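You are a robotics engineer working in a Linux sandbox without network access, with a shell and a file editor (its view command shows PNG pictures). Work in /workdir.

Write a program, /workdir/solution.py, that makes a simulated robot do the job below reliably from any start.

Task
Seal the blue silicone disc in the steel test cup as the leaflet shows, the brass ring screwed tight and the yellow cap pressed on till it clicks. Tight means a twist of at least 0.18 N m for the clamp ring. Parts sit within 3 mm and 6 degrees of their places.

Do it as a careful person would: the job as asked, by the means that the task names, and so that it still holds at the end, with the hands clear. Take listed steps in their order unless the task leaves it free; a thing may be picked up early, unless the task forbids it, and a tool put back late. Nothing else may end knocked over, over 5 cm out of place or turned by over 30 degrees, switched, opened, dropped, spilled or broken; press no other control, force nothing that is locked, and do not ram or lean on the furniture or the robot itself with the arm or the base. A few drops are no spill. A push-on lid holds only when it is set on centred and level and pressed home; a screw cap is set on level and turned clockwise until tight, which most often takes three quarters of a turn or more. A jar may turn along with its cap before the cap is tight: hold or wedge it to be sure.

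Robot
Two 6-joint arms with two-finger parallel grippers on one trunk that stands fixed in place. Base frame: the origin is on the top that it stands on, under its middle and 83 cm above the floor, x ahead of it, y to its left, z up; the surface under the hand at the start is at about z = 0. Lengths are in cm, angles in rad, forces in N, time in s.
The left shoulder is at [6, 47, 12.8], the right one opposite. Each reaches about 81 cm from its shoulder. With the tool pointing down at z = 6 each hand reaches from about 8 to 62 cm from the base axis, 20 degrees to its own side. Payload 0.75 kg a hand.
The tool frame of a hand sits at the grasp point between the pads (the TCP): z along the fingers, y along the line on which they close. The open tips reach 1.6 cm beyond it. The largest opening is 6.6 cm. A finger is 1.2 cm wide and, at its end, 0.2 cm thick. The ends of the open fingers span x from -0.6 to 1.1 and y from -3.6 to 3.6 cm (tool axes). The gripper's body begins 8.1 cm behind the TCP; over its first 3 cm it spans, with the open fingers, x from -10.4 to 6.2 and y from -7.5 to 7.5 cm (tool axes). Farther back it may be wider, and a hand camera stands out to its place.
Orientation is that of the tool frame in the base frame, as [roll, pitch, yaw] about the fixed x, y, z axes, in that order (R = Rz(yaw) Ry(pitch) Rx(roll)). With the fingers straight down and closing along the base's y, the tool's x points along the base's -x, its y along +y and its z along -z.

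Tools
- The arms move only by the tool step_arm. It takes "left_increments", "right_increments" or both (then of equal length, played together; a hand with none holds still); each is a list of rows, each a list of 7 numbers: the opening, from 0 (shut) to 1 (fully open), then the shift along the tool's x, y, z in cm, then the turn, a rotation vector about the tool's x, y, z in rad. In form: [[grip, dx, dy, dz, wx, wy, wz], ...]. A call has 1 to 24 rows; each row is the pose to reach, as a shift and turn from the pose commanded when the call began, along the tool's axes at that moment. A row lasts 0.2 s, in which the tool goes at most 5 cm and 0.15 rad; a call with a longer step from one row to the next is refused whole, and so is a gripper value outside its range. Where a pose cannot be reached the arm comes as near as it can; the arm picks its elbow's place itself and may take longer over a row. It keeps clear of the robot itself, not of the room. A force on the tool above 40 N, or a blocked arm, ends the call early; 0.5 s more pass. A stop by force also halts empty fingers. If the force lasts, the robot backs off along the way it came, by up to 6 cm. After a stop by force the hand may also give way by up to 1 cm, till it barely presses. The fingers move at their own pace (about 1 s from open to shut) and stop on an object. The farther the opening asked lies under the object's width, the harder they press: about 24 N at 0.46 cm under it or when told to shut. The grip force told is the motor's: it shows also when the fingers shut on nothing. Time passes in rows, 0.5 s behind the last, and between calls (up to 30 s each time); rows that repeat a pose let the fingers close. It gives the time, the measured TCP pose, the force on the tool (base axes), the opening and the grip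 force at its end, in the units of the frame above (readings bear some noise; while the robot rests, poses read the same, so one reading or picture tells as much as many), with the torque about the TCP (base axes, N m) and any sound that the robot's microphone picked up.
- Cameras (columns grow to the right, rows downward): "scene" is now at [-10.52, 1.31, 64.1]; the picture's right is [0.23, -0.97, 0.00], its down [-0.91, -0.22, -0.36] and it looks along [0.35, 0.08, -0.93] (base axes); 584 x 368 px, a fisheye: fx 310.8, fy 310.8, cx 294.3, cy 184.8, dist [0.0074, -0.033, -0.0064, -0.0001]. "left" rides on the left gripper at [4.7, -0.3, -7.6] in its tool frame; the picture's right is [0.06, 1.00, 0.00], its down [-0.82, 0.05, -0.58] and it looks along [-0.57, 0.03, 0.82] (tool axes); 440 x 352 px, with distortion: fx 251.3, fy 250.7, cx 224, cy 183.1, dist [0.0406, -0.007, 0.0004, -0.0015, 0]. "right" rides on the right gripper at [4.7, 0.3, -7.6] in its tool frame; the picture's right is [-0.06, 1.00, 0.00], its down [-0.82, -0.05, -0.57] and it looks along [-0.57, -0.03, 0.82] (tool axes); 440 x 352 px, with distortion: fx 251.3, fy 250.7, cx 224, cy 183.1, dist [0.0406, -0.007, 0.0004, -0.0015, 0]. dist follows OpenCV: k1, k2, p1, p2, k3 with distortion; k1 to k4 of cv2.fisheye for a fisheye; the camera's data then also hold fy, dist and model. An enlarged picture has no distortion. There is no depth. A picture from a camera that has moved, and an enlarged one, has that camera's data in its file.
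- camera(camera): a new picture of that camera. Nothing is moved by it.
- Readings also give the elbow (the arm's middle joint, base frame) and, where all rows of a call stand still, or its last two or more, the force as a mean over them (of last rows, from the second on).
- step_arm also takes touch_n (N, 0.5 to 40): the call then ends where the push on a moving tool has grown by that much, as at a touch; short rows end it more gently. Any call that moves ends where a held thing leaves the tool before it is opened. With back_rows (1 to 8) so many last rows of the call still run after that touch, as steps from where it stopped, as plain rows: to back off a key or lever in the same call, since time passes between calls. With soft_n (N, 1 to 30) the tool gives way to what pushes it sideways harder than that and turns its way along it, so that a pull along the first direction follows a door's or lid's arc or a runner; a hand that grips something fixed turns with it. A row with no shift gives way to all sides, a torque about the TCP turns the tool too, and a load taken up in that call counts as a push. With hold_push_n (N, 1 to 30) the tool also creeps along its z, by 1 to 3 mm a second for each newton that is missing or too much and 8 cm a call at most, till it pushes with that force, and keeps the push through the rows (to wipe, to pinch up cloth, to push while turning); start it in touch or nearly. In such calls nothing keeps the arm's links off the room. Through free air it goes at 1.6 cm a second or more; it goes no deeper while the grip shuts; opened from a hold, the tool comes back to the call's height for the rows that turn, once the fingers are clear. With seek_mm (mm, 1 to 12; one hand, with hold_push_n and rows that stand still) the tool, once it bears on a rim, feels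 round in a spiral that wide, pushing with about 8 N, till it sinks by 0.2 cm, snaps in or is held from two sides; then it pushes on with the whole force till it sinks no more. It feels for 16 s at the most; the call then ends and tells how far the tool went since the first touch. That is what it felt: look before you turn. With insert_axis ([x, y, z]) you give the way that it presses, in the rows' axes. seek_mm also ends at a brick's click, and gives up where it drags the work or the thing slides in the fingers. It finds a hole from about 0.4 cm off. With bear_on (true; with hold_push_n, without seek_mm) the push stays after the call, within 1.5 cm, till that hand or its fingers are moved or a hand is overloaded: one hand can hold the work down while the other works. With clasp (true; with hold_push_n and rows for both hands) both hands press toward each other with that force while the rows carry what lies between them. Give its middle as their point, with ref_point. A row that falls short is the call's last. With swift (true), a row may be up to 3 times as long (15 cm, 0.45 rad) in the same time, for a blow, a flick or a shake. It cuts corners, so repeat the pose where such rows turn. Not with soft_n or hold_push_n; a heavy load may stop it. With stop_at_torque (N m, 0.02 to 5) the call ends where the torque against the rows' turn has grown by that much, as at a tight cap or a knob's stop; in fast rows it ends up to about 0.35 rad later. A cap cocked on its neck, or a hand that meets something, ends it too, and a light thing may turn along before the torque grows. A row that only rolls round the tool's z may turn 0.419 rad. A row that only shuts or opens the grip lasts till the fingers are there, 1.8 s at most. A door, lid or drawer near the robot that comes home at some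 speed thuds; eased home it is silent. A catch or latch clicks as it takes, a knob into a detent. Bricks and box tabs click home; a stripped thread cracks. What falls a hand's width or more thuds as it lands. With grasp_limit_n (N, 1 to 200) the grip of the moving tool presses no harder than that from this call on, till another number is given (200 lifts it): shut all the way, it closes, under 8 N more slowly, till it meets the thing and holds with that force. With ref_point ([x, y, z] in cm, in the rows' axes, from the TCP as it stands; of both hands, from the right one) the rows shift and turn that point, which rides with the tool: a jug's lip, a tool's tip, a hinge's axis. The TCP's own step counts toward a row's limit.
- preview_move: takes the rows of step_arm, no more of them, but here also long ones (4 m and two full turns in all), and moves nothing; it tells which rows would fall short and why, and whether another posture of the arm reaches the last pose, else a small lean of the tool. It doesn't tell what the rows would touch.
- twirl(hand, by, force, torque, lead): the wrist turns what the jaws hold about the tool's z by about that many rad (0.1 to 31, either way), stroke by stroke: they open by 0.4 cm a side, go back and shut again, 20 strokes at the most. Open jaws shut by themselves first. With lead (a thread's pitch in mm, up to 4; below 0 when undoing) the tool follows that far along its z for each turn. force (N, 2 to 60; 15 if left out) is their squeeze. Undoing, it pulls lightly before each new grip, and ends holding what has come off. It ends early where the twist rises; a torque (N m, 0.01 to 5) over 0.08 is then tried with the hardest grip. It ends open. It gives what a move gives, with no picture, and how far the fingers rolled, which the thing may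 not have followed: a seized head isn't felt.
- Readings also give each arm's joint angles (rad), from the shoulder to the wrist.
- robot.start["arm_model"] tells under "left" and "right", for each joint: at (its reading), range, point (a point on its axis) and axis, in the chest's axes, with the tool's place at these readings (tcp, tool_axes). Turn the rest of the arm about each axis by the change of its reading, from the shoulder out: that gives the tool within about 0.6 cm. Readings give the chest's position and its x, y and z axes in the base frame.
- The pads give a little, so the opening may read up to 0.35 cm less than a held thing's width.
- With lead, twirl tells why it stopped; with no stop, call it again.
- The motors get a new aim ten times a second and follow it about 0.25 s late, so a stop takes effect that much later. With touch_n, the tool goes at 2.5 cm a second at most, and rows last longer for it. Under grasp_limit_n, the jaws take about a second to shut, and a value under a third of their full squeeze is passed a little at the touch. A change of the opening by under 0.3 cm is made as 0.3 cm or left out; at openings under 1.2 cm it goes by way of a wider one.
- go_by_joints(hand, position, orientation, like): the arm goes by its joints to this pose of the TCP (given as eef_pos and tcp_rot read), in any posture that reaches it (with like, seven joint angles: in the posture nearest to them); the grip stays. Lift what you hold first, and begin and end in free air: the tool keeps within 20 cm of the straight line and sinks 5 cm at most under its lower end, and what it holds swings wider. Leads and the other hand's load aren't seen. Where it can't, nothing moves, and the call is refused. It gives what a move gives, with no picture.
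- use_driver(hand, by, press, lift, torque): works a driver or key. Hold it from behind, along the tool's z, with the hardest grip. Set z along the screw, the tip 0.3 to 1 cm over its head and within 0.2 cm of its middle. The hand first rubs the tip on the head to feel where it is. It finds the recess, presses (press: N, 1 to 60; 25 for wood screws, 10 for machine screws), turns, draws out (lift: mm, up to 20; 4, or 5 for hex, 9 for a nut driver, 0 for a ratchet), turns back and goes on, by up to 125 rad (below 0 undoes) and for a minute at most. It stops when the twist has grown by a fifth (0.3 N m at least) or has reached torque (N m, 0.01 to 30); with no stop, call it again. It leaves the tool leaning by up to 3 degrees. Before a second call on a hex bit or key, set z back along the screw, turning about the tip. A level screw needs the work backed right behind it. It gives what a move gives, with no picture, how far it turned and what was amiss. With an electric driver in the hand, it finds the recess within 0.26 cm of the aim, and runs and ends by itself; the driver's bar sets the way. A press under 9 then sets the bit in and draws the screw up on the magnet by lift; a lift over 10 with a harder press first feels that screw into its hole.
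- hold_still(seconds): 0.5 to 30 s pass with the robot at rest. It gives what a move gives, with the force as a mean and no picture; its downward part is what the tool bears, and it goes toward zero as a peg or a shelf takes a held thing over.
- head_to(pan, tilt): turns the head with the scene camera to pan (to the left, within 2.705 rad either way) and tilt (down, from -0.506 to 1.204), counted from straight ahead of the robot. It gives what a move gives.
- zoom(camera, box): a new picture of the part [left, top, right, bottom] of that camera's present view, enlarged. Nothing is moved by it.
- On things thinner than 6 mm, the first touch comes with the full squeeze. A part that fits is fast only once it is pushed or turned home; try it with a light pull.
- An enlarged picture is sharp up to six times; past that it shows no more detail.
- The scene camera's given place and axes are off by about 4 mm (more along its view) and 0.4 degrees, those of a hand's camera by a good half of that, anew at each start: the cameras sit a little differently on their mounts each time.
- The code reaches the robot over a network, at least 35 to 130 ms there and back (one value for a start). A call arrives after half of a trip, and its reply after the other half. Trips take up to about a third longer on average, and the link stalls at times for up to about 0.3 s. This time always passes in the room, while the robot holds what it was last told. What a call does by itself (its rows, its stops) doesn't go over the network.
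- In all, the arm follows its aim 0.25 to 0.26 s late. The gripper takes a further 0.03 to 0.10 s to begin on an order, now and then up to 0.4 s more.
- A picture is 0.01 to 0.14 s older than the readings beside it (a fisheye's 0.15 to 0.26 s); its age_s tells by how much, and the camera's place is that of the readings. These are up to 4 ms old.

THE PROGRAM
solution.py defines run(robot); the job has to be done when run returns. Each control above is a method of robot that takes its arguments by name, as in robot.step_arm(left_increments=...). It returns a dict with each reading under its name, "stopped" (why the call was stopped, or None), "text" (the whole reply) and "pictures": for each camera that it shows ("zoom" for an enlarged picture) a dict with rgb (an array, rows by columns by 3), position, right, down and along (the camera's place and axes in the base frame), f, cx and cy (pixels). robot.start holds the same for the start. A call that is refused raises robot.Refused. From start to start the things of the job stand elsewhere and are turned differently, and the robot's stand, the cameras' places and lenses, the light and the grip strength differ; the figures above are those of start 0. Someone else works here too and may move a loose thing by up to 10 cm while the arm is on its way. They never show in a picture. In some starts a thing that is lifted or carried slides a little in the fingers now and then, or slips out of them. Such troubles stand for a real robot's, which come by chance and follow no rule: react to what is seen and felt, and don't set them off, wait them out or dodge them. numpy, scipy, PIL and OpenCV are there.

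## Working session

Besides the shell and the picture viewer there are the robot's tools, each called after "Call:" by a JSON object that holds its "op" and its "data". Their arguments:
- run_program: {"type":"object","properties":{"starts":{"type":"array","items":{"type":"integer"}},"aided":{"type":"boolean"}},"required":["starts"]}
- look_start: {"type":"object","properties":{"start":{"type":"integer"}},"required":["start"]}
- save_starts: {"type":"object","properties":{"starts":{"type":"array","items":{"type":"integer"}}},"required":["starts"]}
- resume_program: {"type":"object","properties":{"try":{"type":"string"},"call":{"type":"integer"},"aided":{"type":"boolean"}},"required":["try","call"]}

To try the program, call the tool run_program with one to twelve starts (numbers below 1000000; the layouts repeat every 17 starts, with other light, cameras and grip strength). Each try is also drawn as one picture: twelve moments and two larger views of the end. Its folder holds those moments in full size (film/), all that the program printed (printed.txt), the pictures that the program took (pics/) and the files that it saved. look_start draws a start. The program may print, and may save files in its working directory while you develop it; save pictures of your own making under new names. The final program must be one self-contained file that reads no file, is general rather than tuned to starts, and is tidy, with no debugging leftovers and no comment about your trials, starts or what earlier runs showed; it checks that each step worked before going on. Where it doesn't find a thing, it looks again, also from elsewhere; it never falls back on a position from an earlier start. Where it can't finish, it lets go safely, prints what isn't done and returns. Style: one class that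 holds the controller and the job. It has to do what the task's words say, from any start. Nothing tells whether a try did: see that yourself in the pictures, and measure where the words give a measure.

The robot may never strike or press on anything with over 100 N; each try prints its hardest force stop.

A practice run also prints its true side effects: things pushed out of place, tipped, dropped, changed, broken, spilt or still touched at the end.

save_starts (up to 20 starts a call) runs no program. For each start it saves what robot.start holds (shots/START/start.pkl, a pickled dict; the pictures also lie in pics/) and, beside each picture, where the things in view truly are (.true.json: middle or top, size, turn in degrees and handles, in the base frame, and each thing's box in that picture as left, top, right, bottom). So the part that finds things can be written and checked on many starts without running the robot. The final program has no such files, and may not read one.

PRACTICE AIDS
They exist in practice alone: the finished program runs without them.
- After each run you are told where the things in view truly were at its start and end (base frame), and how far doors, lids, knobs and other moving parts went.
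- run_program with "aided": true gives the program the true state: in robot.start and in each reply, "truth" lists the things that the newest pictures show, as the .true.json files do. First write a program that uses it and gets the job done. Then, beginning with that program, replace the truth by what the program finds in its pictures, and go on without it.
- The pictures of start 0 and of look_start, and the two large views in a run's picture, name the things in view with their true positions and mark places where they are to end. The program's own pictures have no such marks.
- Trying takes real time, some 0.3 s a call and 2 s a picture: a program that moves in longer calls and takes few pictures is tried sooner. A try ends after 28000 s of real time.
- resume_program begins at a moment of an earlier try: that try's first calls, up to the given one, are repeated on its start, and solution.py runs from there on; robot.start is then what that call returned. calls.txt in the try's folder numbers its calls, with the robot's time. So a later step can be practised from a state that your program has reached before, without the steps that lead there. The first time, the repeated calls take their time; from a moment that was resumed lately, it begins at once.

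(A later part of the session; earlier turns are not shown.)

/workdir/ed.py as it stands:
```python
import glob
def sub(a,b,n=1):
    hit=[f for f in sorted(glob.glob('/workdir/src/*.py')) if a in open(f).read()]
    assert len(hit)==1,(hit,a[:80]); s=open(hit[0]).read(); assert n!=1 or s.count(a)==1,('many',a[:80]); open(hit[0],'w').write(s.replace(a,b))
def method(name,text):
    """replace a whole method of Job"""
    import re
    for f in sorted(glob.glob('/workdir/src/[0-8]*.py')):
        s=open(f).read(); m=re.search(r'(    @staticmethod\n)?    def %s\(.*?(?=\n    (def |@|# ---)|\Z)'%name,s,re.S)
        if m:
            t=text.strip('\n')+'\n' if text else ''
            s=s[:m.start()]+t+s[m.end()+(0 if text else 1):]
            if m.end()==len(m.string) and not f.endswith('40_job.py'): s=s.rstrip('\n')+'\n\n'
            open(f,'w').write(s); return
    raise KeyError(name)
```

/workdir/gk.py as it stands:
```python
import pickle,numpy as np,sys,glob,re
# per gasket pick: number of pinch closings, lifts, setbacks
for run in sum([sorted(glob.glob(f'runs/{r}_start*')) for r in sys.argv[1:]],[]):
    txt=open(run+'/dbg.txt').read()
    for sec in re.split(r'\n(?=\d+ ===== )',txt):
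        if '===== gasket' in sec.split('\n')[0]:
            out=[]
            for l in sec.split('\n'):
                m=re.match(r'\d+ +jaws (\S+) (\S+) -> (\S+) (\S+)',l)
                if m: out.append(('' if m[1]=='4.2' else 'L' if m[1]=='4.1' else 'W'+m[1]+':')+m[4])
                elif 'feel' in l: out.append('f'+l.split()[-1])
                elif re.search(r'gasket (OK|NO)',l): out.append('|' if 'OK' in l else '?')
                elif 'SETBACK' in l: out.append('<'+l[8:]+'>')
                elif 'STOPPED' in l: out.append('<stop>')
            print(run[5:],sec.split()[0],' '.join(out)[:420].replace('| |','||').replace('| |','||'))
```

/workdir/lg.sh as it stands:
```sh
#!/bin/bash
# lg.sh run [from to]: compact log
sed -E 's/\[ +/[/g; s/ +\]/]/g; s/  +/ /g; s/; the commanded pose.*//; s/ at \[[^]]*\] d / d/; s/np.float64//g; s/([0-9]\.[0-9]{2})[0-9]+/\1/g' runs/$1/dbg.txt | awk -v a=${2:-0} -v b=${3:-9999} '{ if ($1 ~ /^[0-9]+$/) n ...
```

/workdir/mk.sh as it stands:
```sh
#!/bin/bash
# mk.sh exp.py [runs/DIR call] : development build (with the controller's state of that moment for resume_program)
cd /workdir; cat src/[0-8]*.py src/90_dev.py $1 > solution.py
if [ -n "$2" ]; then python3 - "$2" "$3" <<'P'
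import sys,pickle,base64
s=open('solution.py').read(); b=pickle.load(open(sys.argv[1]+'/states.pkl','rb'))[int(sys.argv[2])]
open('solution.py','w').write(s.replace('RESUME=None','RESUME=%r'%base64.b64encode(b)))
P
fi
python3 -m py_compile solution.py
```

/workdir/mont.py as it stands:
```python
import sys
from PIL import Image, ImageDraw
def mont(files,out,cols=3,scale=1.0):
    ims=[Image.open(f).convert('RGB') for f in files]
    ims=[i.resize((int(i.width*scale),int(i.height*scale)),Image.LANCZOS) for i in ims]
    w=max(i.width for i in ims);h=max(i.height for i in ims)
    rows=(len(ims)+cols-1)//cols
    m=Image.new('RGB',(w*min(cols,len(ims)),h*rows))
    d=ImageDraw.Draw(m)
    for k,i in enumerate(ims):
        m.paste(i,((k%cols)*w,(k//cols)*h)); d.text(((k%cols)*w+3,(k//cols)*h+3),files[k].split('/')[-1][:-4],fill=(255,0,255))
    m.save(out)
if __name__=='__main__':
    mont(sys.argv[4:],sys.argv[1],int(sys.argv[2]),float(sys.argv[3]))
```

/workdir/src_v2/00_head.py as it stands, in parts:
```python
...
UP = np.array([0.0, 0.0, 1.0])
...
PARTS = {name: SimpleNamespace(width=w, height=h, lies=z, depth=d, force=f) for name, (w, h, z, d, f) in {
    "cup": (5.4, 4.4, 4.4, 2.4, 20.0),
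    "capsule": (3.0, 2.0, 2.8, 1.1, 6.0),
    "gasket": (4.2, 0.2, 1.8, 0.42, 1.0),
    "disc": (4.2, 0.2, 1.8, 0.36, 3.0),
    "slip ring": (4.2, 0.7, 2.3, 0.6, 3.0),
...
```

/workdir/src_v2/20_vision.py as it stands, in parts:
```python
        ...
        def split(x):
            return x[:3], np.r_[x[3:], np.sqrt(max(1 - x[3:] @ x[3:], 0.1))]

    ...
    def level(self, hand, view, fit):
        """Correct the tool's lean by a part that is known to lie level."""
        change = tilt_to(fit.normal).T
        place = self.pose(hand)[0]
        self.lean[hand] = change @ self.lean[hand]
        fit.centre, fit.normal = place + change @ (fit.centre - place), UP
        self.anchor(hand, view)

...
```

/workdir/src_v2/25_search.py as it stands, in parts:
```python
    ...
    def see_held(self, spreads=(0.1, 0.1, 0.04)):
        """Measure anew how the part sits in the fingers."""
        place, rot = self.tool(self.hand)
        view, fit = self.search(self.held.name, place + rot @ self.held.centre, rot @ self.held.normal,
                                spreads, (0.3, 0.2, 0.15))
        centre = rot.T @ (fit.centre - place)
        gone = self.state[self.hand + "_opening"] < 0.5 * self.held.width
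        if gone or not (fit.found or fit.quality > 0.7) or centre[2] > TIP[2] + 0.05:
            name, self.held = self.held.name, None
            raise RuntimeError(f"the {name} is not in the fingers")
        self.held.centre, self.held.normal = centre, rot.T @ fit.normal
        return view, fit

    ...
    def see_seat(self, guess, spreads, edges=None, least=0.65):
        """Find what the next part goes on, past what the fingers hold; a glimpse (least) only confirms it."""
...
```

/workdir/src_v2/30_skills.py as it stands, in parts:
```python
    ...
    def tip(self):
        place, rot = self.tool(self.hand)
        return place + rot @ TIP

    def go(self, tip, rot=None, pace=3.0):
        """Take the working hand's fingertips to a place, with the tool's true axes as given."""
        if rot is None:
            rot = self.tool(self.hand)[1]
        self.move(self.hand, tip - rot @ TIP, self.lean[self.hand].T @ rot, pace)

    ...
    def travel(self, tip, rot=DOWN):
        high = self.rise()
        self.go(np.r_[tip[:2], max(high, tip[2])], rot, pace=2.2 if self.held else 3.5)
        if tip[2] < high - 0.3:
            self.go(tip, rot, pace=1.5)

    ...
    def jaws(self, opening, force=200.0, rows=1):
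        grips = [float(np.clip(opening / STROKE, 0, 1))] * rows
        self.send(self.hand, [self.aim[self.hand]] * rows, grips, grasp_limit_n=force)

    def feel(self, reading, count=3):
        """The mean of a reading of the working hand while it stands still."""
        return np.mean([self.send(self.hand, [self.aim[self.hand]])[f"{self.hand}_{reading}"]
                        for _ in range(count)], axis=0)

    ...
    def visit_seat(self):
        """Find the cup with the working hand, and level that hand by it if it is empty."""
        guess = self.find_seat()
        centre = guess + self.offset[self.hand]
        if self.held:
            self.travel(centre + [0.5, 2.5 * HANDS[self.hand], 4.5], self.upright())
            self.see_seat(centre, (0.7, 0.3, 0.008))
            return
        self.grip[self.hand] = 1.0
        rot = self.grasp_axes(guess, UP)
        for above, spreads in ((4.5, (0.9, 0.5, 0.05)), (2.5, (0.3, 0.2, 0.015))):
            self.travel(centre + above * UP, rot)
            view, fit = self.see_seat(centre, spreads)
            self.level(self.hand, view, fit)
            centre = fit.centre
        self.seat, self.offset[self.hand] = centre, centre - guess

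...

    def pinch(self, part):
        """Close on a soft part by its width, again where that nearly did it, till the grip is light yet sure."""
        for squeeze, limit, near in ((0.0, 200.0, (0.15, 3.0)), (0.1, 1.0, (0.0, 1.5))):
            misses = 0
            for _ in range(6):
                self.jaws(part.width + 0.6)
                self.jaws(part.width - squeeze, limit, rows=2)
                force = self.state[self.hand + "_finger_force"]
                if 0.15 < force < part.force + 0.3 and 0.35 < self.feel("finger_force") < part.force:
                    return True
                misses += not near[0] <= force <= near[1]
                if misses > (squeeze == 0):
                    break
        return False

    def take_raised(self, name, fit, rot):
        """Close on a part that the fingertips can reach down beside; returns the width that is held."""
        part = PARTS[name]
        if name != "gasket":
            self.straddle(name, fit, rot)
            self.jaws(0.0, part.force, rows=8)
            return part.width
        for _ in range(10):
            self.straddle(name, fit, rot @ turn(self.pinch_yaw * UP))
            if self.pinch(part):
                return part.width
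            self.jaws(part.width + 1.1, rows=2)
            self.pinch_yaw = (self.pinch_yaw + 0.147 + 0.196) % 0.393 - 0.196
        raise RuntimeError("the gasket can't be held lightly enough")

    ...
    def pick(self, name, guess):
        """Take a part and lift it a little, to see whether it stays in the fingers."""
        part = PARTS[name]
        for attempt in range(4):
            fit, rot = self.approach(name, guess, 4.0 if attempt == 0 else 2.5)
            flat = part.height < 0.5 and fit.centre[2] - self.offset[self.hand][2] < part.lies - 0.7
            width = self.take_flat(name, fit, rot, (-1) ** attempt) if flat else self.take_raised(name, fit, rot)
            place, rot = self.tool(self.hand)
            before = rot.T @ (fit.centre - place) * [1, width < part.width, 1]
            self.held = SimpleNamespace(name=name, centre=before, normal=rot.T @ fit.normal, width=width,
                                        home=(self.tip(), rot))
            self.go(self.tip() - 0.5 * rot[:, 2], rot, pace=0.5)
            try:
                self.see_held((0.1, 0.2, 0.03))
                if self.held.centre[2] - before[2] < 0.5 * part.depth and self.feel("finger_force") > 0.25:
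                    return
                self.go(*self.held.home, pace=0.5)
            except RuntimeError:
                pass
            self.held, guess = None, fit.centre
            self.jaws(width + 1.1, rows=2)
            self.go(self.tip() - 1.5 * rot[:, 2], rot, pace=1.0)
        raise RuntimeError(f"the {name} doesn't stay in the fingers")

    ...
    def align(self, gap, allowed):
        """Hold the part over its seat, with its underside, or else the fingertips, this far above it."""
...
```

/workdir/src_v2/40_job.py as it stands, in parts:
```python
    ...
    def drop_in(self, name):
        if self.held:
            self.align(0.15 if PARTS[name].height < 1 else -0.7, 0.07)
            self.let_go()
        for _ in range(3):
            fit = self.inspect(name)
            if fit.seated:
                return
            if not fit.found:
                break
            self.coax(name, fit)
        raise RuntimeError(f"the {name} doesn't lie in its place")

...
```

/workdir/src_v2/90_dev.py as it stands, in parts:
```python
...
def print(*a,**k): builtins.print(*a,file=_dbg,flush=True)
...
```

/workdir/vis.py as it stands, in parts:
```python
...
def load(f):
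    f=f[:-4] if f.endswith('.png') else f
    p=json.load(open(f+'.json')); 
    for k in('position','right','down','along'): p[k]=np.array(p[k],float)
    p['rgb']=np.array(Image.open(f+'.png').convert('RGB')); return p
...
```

```bash
cd /workdir && python3 gk.py 045 046 | cut -c1-260; ./lg.sh 048_start23 80 103; ./lg.sh 048_start24 170 274
```

```text
045_start17 63 ||| 0.1 W4.16:0.1 0.0 W4.16:0.1 L0.5 f0.60 | f0.20 ? | ? <the gasket is not where it was seen> ||| 0.1 W4.16:0.0 0.0 W4.16:0.1 L0.0 || 0.5 f0.20 W4.16:1.7 0.6 f0.43 | f0.17 ||| 0.2 f0.33 |||| 0.1 W4.16:0.1 0.0 W4.16:0.0 L4.4 || 0.1 W4.16:0.1 0.0
045_start17 292 ? ||| 0.0 W4.16:0.1 0.2 f0.07 W4.16:0.1 L0.6 f0.37 | f0.50 |||
045_start19 33 ||| 0.2 f0.03 W4.16:0.3 f0.30 0.6 f0.20 W4.16:0.1 L2.7 || 0.0 W4.16:1.5 0.3 f0.23 W4.16:0.5 f0.23 L2.3 | 1.2 f1.20 W4.16:0.4 f0.10 0.3 f0.17 W4.16:0.1 L3.2 | 0.1 W4.16:0.0 0.1 W4.16:0.1 L1.2 f0.97 || 0.1 W4.16:2.2 0.1 W4.16:0.2 f0.43 ||||| 0.0 W
045_start19 227 ||| 0.5 f0.23 W4.16:0.1 0.2 f0.03 W4.16:0.1 L2.3 || 0.0 W4.16:0.0 0.0 W4.16:0.0 L2.0 || 0.6 f0.80 | f0.73 |||
045_start22 33 ||| 0.1 W4.16:0.0 0.0 W4.16:0.0 L2.4 || 0.6 f0.93 | f1.03 |||
045_start22 104 ||| 0.1 W4.16:0.1 0.1 W4.16:0.3 f0.30 L2.6 || 0.1 W4.16:0.1 0.2 f0.00 W4.16:0.1 L1.4 | 0.1 W4.16:1.6 0.3 f0.53 | f0.13 ||| 0.0 W4.16:0.3 f0.03 0.0 W4.16:0.1 L1.4 | 0.2 f0.07 W4.16:1.8 0.3 f0.50 | f0.50 |||
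045_start28 63 ||| 0.9 f0.33 | f0.33 |||
045_start28 121 ||| 0.4 f0.80 | f0.70 |||
046_start18 40 ||| 0.0 0.0 L1.1 f1.37 L0.5 f0.20 L0.1 L0.0 L3.8 | 0.0 0.0 L1.3 L2.2 || 0.4 f0.13 0.1 0.0 L2.1 || 0.1 0.1 L1.1 f1.33 L20.8 | 0.1 0.0 L1.3 <stop> L20.4 | 0.4 f0.40 | f0.43 |||
046_start18 193 ||| 0.0 0.2 f0.07 0.0 L1.1 f0.43 | f0.57 ||||
046_start20 64 ||| 0.1 0.0 L2.9 || 0.0 0.1 L2.3 || 1.1 f0.93 | f0.70 ||||
046_start20 158 ||| 0.3 f0.23 0.1 0.0 L2.5 | 0.0 0.1 L2.0 || 0.1 0.0 L1.5 <stop> L30.8 || 0.0 0.0 L0.3 f1.03 L2.6 || 0.8 f1.07 0.0 0.2 f0.03 0.0 L2.2 | 0.1 0.1 L0.9 f1.30 L0.2 f0.23 L0.0 L0.0 L0.3 f0.23 L0.4 f0.33 || 0.1 0.0 L1.9 || 0.6 f0.47 | f0.17 ||| 0.0 0
046_start23 82 |||| 0.1 0.0 L1.8 | 0.0 0.1 L0.1 L2.0 || 0.1 0.1 L2.0 | 0.1 0.1 L1.6 | 0.0 0.1 L1.2 f0.93 <stop> <stopped in row 5 (left hand): the held thing left the tool; the commanded pose is now the measured one> || <the gasket is not in the fingers> ||| 0
046_start23 225 ||| 0.0 0.1 L1.9 | 0.4 f0.43 | f0.40 ||||
046_start24 46 ||| 0.5 f0.60 | f0.43 |||
046_start24 106 ||| 0.0 0.1 L1.9 | 0.0 0.1 L2.1 | 0.1 0.3 f0.03 0.0 L2.2 | 0.2 f0.07 0.0 0.2 f0.10 0.2 f0.03 0.1 L1.7 | 0.8 f0.10 0.1 0.0 L2.2 | 0.0 0.0 L1.8 | 0.5 f0.77 | f0.97 |||
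82 feel 0.87
84 108s gasket OK q0.84 s0.84 tool [0.02 0.01 -0.25] tilt [2. -0.3] d[-0.03 0.01 -0.18]
87 feel 1.13
92 119s gasket OK q0.74 s0.86 tool [0.06 0.01 -0.14] tilt [1.4 -0.5] d[-0.04 -0. -0.11]
92 119s cup OK q0.94 s0.58 tool [0.09 0.16 1.3] tilt [0. -0.1] d[-0.05 0.08 -0.01]
97 125s gasket OK q0.69 s0.90 tool [0.11 -0.11 0.09] tilt [2.8 0.2] d[-0.05 -0.12 -0.23]
SETBACK the gasket is not in the fingers
101 130s cup OK q0.95 s1.00 tool [-0.04 -0.15 2.11] tilt [-0.1 -0.] d[0.04 -0.06 -0.02]
101 130s gasket OK q0.74 s1.00 tool [-0.08 -0.1 3.01] tilt [0.8 -0.3] d[0.03 0.05 0.01]
INSPECT True 0.27
103 131s cup OK q0.94 s1.00 tool [0. 0.03 2.22] tilt [-0.1 0.] d[-0.01 0. 0.05]
103 131s gasket OK q0.72 s1.00 tool [-0.03 0.07 3.11] tilt [0.8 -0.6] d[0.03 0.04 0.01]
INSPECT True 0.27
TRUTH [('test cup', [21.6, -0.3, 2.2], 150.0, 0), ('flat gasket', [22.6, 19.7, 1.7], -77.0, 0), ('flat gasket', [21.6, -0.3, 3.4], -84.0, 0)]
103 ===== disc
172 feel 0.83
177 232s gasket OK q0.78 s0.84 tool [-0.01 0. -0.4] tilt [-0.7 -0.5] d[-0.01 0. 0.01]
177 232s cup OK q0.95 s0.59 tool [0.14 -0.02 1.34] tilt [-0. -0.] d[-0.05 0.1 0.01]
182 239s gasket OK q0.46 s0.85 tool [0.07 0.08 -0.07] tilt [4. -0.4] d[-0.09 0.08 -0.33]
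182 239s gasket OK q0.67 s0.85 tool [0.62 0.05 -0.32] tilt [-12.7 -0.8] d[-0.64 0.05 -0.08]
182 239s cup OK q0.93 s0.44 tool [-0.02 0.08 0.1] tilt [-0. -0.] d[0. 0.04 0.]
187 246s gasket OK q0.46 s0.91 tool [0.72 -0.15 -0.14] tilt [-10.4 0.8] d[-0.09 -0.2 -0.18]
187 246s gasket OK q0.74 s0.91 tool [0.68 -0.06 0.13] tilt [-2.6 -0.4] d[-0.06 -0.11 -0.45]
SETBACK the gasket is not in the fingers
191 252s cup OK q0.93 s1.00 tool [-0.21 0.04 1.63] tilt [-0.1 -0.1] d[0.01 0.02 0.]
191 252s gasket OK q1.00 s1.00 tool [-0.17 0.01 2.09] tilt [-1.2 -0.2] d[-0.04 -0.02 0.04]
INSPECT True 0.33
193 253s cup OK q0.95 s1.00 tool [-0.24 -0.01 2.53] tilt [-0. -0.] d[0.01 -0.03 -0.]
193 253s gasket OK q1.00 s1.00 tool [-0.2 -0.02 3.] tilt [-1.2 -0.1] d[-0.04 -0.01 0.03]
INSPECT True 0.34
TRUTH [('test cup', [24.4, -5.4, 2.2], -154.0, 0), ('flat gasket', [24.4, -5.4, 3.8], -122.0, 0), ('flat gasket', [24.4, -5.3, 3.4], -113.0, 0)]
193 ===== slip ring
198 FIND slip ring [20.21 -17.57 2.3]
200 265s cup OK q0.59 s0.87 tool [1.34 0.61 3.62] tilt [-2.2 -2.3] d[-1.27 0.6 0.34]
202 268s cup OK q0.61 s1.00 tool [-0.22 -0.24 2.58] tilt [0.9 -0.] d[0.07 -0.12 -0.2]
204 271s slip ring OK q0.86 s1.00 tool [0.1 0.08 4.35] tilt [1.4 -0.1] d[-0.07 0.06 -0.13]
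206 273s slip ring OK q0.90 s1.00 tool [-0.17 0.15 0.58] tilt [2.6 -0.2] d[0.23 -0.04 0.04]
209 277s slip ring OK q0.87 s1.00 tool [-0.06 0.01 -0.63] tilt [2.2 -0.1] d[0.08 0.02 0.02]
210 jaws 0.0 3.0 -> 4.16 2.3
212 282s slip ring OK q0.91 s0.90 tool [-0.09 -0.01 -0.65] tilt [2.5 -0.5] d[-0.02 -0.01 0.04]
215 feel 2.10
220 292s slip ring OK q0.90 s0.90 tool [-0.08 -0.01 -0.66] tilt [0.1 0.4] d[-0.01 0. 0.01]
220 292s cup OK q0.53 s0.52 tool [-0.22 -0.01 1.09] tilt [0. 0.3] d[0.11 -0.01 0.04]
SETBACK the cup is not where it was seen
221 292s slip ring OK q0.88 s0.90 tool [-0.08 -0.01 -0.66] tilt [0.2 0.5] d[-0. -0. 0.]
241 FIND cup [24.65 -5.2 4.4]
243 321s cup OK q0.93 s1.00 tool [-0.05 -0.08 4.] tilt [3.6 -0.2] d[0.12 -0.17 0.03]
245 324s cup OK q0.87 s1.00 tool [0.02 0.01 2.48] tilt [-0.1 0.1] d[0.04 0.03 0.05]
247 326s cup OK q0.95 s1.00 tool [-0.05 0.13 2.21] tilt [-0.1 0.1] d[0.02 0.02 0.]
247 326s slip ring NO q0.51 s1.00 tool [0.01 0.14 2.14] tilt [-0.1 -0.1] d[-0.06 0. -0.09]
INSPECT False 0.29
247 326s slip ring NO q0.62 s1.00 tool [-0.02 0.12 2.75] tilt [0.4 0.] d[-0.03 -0.01 -0.74]
247 FIND slip ring [20.23 -17.42 2.3]
249 332s slip ring OK q0.90 s1.00 tool [0.03 -0.05 4.04] tilt [-0.3 0.2] d[-0.16 0.04 -0.1]
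251 335s slip ring OK q0.91 s1.00 tool [0.06 -0.03 0.94] tilt [-0.4 0.1] d[0.04 -0.01 0.01]
253 337s slip ring OK q0.86 s1.00 tool [-0.04 0. -0.59] tilt [-0.6 0.1] d[0.02 -0.04 0.]
254 jaws 0.0 3.0 -> 4.16 2.7
256 342s slip ring OK q0.81 s0.90 tool [-0.06 -0.01 -0.58] tilt [-0.7 -0.3] d[-0.01 -0.01 0.]
259 feel 3.00
264 353s slip ring OK q0.89 s0.90 tool [-0.06 -0.01 -0.6] tilt [-0.3 0.6] d[-0.01 0. 0.01]
264 353s cup OK q0.96 s0.53 tool [-0.18 -0.1 1.2] tilt [-0. 0.1] d[0.01 0.02 -0.]
270 361s slip ring OK q0.93 s0.90 tool [-0.05 -0.01 -0.61] tilt [-0. 0.3] d[-0. 0. 0.01]
270 361s cup OK q0.94 s0.52 tool [-0.03 -0.05 0.11] tilt [-0. 0.1] d[-0.01 0.01 0.]
274 366s cup OK q0.96 s1.00 tool [0.09 -0.05 2.3] tilt [-0.1 0.1] d[-0.03 -0.03 0.03]
274 366s slip ring OK q0.84 s1.00 tool [0.05 -0.01 2.12] tilt [-0.3 -0.1] d[0.04 0.04 0.03]
INSPECT True 1.44
TRUTH [('test cup', [24.4, -5.4, 2.2], -154.0, 0), ('slip ring', [24.4, -5.3, 4.2], -92.0, 0)]
274 ===== clamp ring
274 FIND clamp ring [36.72 -20.55 2.7]
```

```bash
cd /workdir && cat > tk.py <<'E'
import pickle,numpy as np,sys
run,a,b,name=sys.argv[1],int(sys.argv[2]),int(sys.argv[3]),sys.argv[4]
hand=sys.argv[5] if len(sys.argv)>5 else 'left'
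L=pickle.load(open(f'runs/{run}/log.pkl','rb'))
for e in L[a:b+1]:
    r=e['r']; T=[(t['centre'],t.get('tilt')) for t in r.get('truth') or [] if any(n in t['name'] for n in name.split(','))]
    rows=e['kw'].get(hand+'_increments')
    print(e['n'],e['name'][:4],len(rows) if rows else '',r.get(hand+'_eef_pos') or '',r.get(hand+'_opening') or '',r.get(hand+'_finger_force') or '',T, r.get('heard') or '')
E
python3 tk.py 048_start24 176 188 gasket | cut -c1-110; python3 tk.py 048_start22 145 156 gasket| cut -c1-110; python3 mont.py pics/a.png 3 1 runs/048_start24/v177_gask.jpg runs/048_start24/v182_gask.jpg runs/048_start24/v187_gask.jpg runs/048_start22/v145_gask.jpg runs/048_start22/v152_gask.jpg runs/048_start22/v154_gask.jpg
```

```text
176 step 9 [25.42, -4.43, 7.38] 4.19 1.0 [([24.5, -5.4, 6.1], 0), ([24.4, -5.3, 3.4], 0)] 
177 zoom     [([24.6, -5.4, 6.1], 0), ([24.4, -5.3, 3.4], 0)] 
178 step 5 [25.24, -4.58, 6.52] 4.19 1.6 [([24.3, -5.5, 5.3], 0), ([24.4, -5.3, 3.4], 0)] 
179 step 4 [25.2, -4.45, 6.09] 4.16 0.1 [([24.4, -5.4, 3.8], 0), ([24.4, -5.3, 3.4], 0)] 
180 step 4 [25.29, -4.37, 6.14] 4.16 0.1 [([24.4, -5.4, 3.8], 0), ([24.4, -5.3, 3.4], 0)] 
181 step 4 [25.27, -4.48, 6.14] 4.16 0.1 [([24.4, -5.4, 3.8], 0), ([24.4, -5.3, 3.4], 0)] 
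182 zoom     [([24.4, -5.4, 3.8], 0), ([24.4, -5.3, 3.4], 0)] 
183 step 4 [26.06, -4.31, 6.14] 4.16  [([24.4, -5.4, 3.8], 0), ([24.4, -5.3, 3.4], 0)] 
184 step 4 [25.9, -4.54, 6.19] 4.16  [([24.4, -5.4, 3.8], 0), ([24.4, -5.3, 3.4], 0)] 
185 step 4 [25.9, -4.54, 6.17] 4.16  [([24.4, -5.4, 3.8], 0), ([24.4, -5.3, 3.4], 0)] 
186 step 4 [25.88, -4.42, 6.18] 4.16 0.1 [([24.4, -5.4, 3.8], 0), ([24.4, -5.3, 3.4], 0)] 
187 zoom     [([24.4, -5.4, 3.8], 0), ([24.4, -5.3, 3.4], 0)] 
188 step 1 [25.93, -4.41, 6.21] 6.56  [([24.4, -5.4, 3.8], 0), ([24.4, -5.3, 3.4], 0)] 
145 zoom     [([17.7, 2.9, 5.9], 1), ([17.5, 2.8, 3.4], 0)] 
146 step 5 [17.81, 2.43, 6.59] 4.2 0.9 [([17.5, 2.5, 5.5], 1), ([17.5, 2.8, 3.4], 0)] 
147 step 4 [17.72, 3.03, 5.88] 4.15 0.1 [([17.4, 3.0, 4.2], 12), ([17.5, 2.8, 3.4], 0)] 
148 step 4 [17.66, 2.76, 5.96] 4.15 0.1 [([17.4, 2.8, 3.8], 0), ([17.5, 2.8, 3.4], 0)] 
149 step 4 [17.67, 2.75, 5.99] 4.15 0.1 [([17.4, 2.8, 3.8], 0), ([17.5, 2.8, 3.4], 0)] 
150 step 4 [17.81, 2.66, 6.01] 4.15 0.1 [([17.4, 2.8, 3.8], 0), ([17.5, 2.8, 3.4], 0)] 
151 step 4 [17.69, 2.67, 5.99] 4.15  [([17.4, 2.8, 3.8], 0), ([17.5, 2.8, 3.4], 0)] 
152 zoom     [([17.4, 2.8, 3.8], 0), ([17.5, 2.8, 3.4], 0)] 
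153 step 4 [18.3, 2.79, 5.99] 4.15 0.1 [([17.4, 2.8, 3.8], 0), ([17.5, 2.8, 3.4], 0)] 
154 zoom     [([17.4, 2.8, 3.8], 0), ([17.5, 2.8, 3.4], 0)] 
155 step 4 [19.01, 2.61, 6.32] 4.15 0.1 [([17.4, 2.8, 3.8], 0), ([17.5, 2.8, 3.4], 0)] 
156 step 4 [18.68, 2.96, 5.93] 4.15  [([17.4, 2.8, 3.8], 0), ([17.5, 2.8, 3.4], 0)] 
```

View /workdir/pics/a.png

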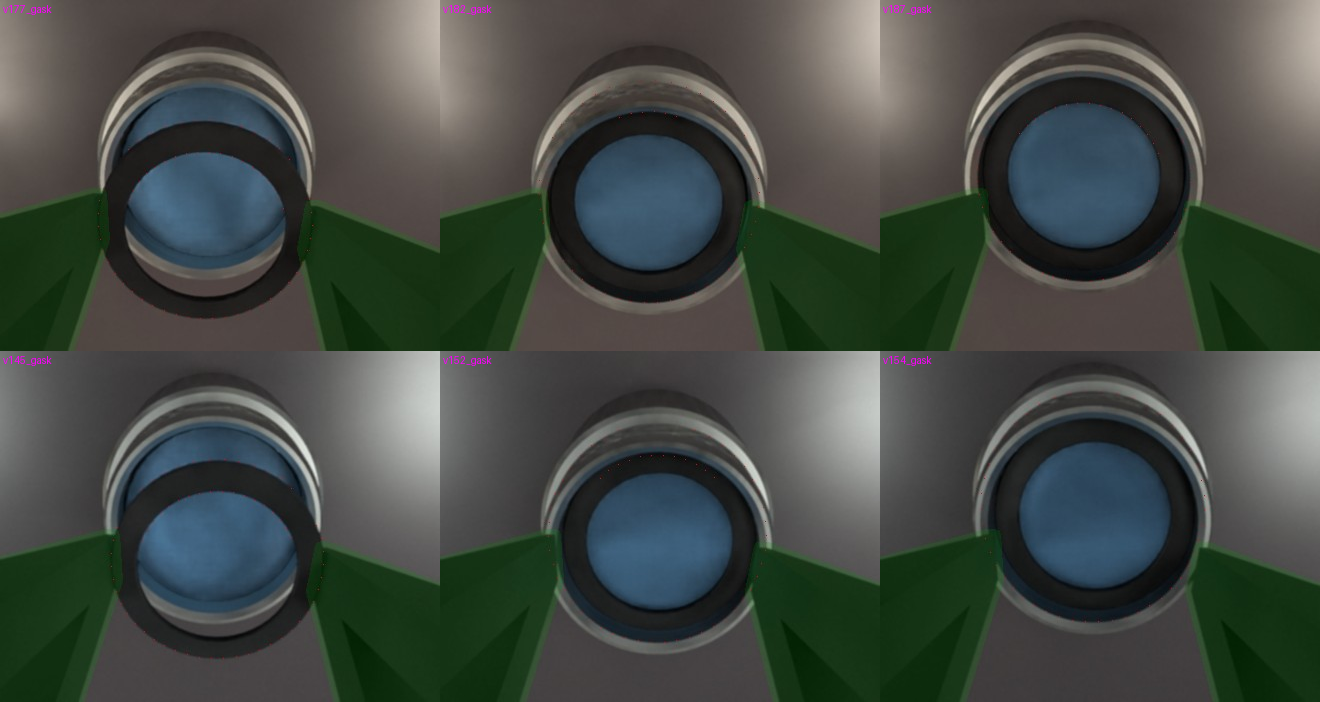

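```bash
cd /workdir && python3 mont.py pics/a.png 3 1 runs/048_start24/v200_cup.jpg runs/048_start24/v202_cup.jpg runs/048_start24/v220_cup.jpg; grep -h "cup OK\|cup NO" runs/048_*/dbg.txt | awk '{print $5,$6}' | sort | awk '{printf "%s ",$0}' | cut -c1-700
```

```text
q0.28 s0.07 q0.30 s0.04 q0.42 s0.10 q0.53 s0.09 q0.53 s0.52 q0.55 s0.09 q0.57 s0.07 q0.59 s0.87 q0.61 s1.00 q0.70 s0.10 q0.78 s0.58 q0.78 s0.58 q0.78 s0.95 q0.80 s0.52 q0.80 s0.54 q0.81 s0.55 q0.81 s0.56 q0.81 s0.78 q0.82 s0.56 q0.82 s0.77 q0.83 s0.35 q0.83 s0.52 q0.83 s0.53 q0.83 s0.54 q0.83 s0.54 q0.83 s0.55 q0.83 s0.79 q0.84 s0.54 q0.84 s0.55 q0.84 s0.57 q0.85 s0.34 q0.85 s0.54 q0.85 s0.59 q0.85 s1.00 q0.86 s0.51 q0.86 s0.68 q0.86 s0.78 q0.86 s1.00 q0.86 s1.00 q0.86 s1.00 q0.87 s0.50 q0.87 s0.54 q0.87 s1.00 q0.87 s1.00 q0.87 s1.00 q0.87 s1.00 q0.88 s0.20 q0.88 s0.50 q0.88 s0.54 q0.88 s0.57 q0.88 s0.58 q0.88 s1.00 q0.88 s1.00 q0.88 s1.00 q0.88 s1.00 q0.89 s0.44 q0.89 s0.55 q0.89 s0.63 q0.8
```

View /workdir/pics/a.png

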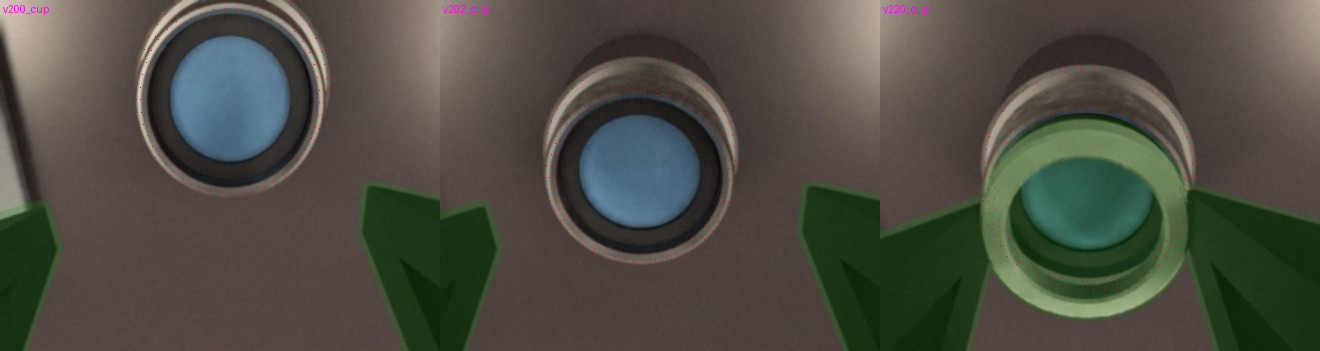

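```bash
cd /workdir && cat > x.py <<'E'
from ed import *
sub('''        for above, spreads in ((4.5, (0.9, 0.5, 0.05)), (2.5, (0.3, 0.2, 0.015))):
            self.travel(centre + above * UP, rot)
            view, fit = self.see_seat(centre, spreads)
            self.level(self.hand, view, fit)
            centre = fit.centre
''','''        spreads, clear_views = (0.9, 0.5, 0.05), 0
        for above in (4.5, 2.5, 3.0, 2.5):
            self.travel(centre + above * UP, rot)
            view, fit = self.see_seat(centre, spreads)
            self.level(self.hand, view, fit)
            centre = fit.centre
            clear_views = clear_views + 1 if fit.quality > 0.72 else 0
            if clear_views == 2:
                break
            spreads = (0.3, 0.2, 0.015) if clear_views else (0.5, 0.3, 0.05)
''')
method('pinch','''
    def pinch(self, part):
        """Close on a soft part by its width, again where that nearly did it; returns whether the grip is light yet sure."""
        misses = 0
        for _ in range(5):
            self.jaws(part.width + 0.6)
            self.jaws(part.width, rows=2)
            force = self.state[self.hand + "_finger_force"]
            if force > 0.15 and 0.35 < self.feel("finger_force") < part.force:
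                return True
            misses += force < 0.15
            if misses > 1:
                break
        return False
''')
sub("for _ in range(10):\n            self.straddle","for _ in range(14):\n            self.straddle")
sub('''                if self.held.centre[2] - before[2] < 0.5 * part.depth and self.feel("finger_force") > 0.25:
                    return
                self.go(*self.held.home, pace=0.5)
''','''                slid = self.held.centre[2] - before[2]
                if slid < 0.5 * part.depth and self.feel("finger_force") > 0.25:
                    return
                if part.height > 0.5:
                    self.go(self.tip() + max(0.5 - slid, 0.0) * rot[:, 2], rot, pace=0.5)
''')
sub('''        gone = self.state[self.hand + "_opening"] < 0.5 * self.held.width
''','''        gone = self.state[self.hand + "_opening"] < 0.5 * self.held.width
        if np.linalg.norm(centre - self.held.centre) > 0.2 and self.state[self.hand + "_finger_force"] < 0.15:
            gone |= self.feel("finger_force") < 0.15
''')
sub("self.align(0.15 if PARTS[name].height < 1 else -0.7, 0.07)","self.align(-0.7 if PARTS[name].height > 1 else 0.25, 0.07)")
E
python3 x.py && ./mk.sh none.py
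```

```text
(no output)
```

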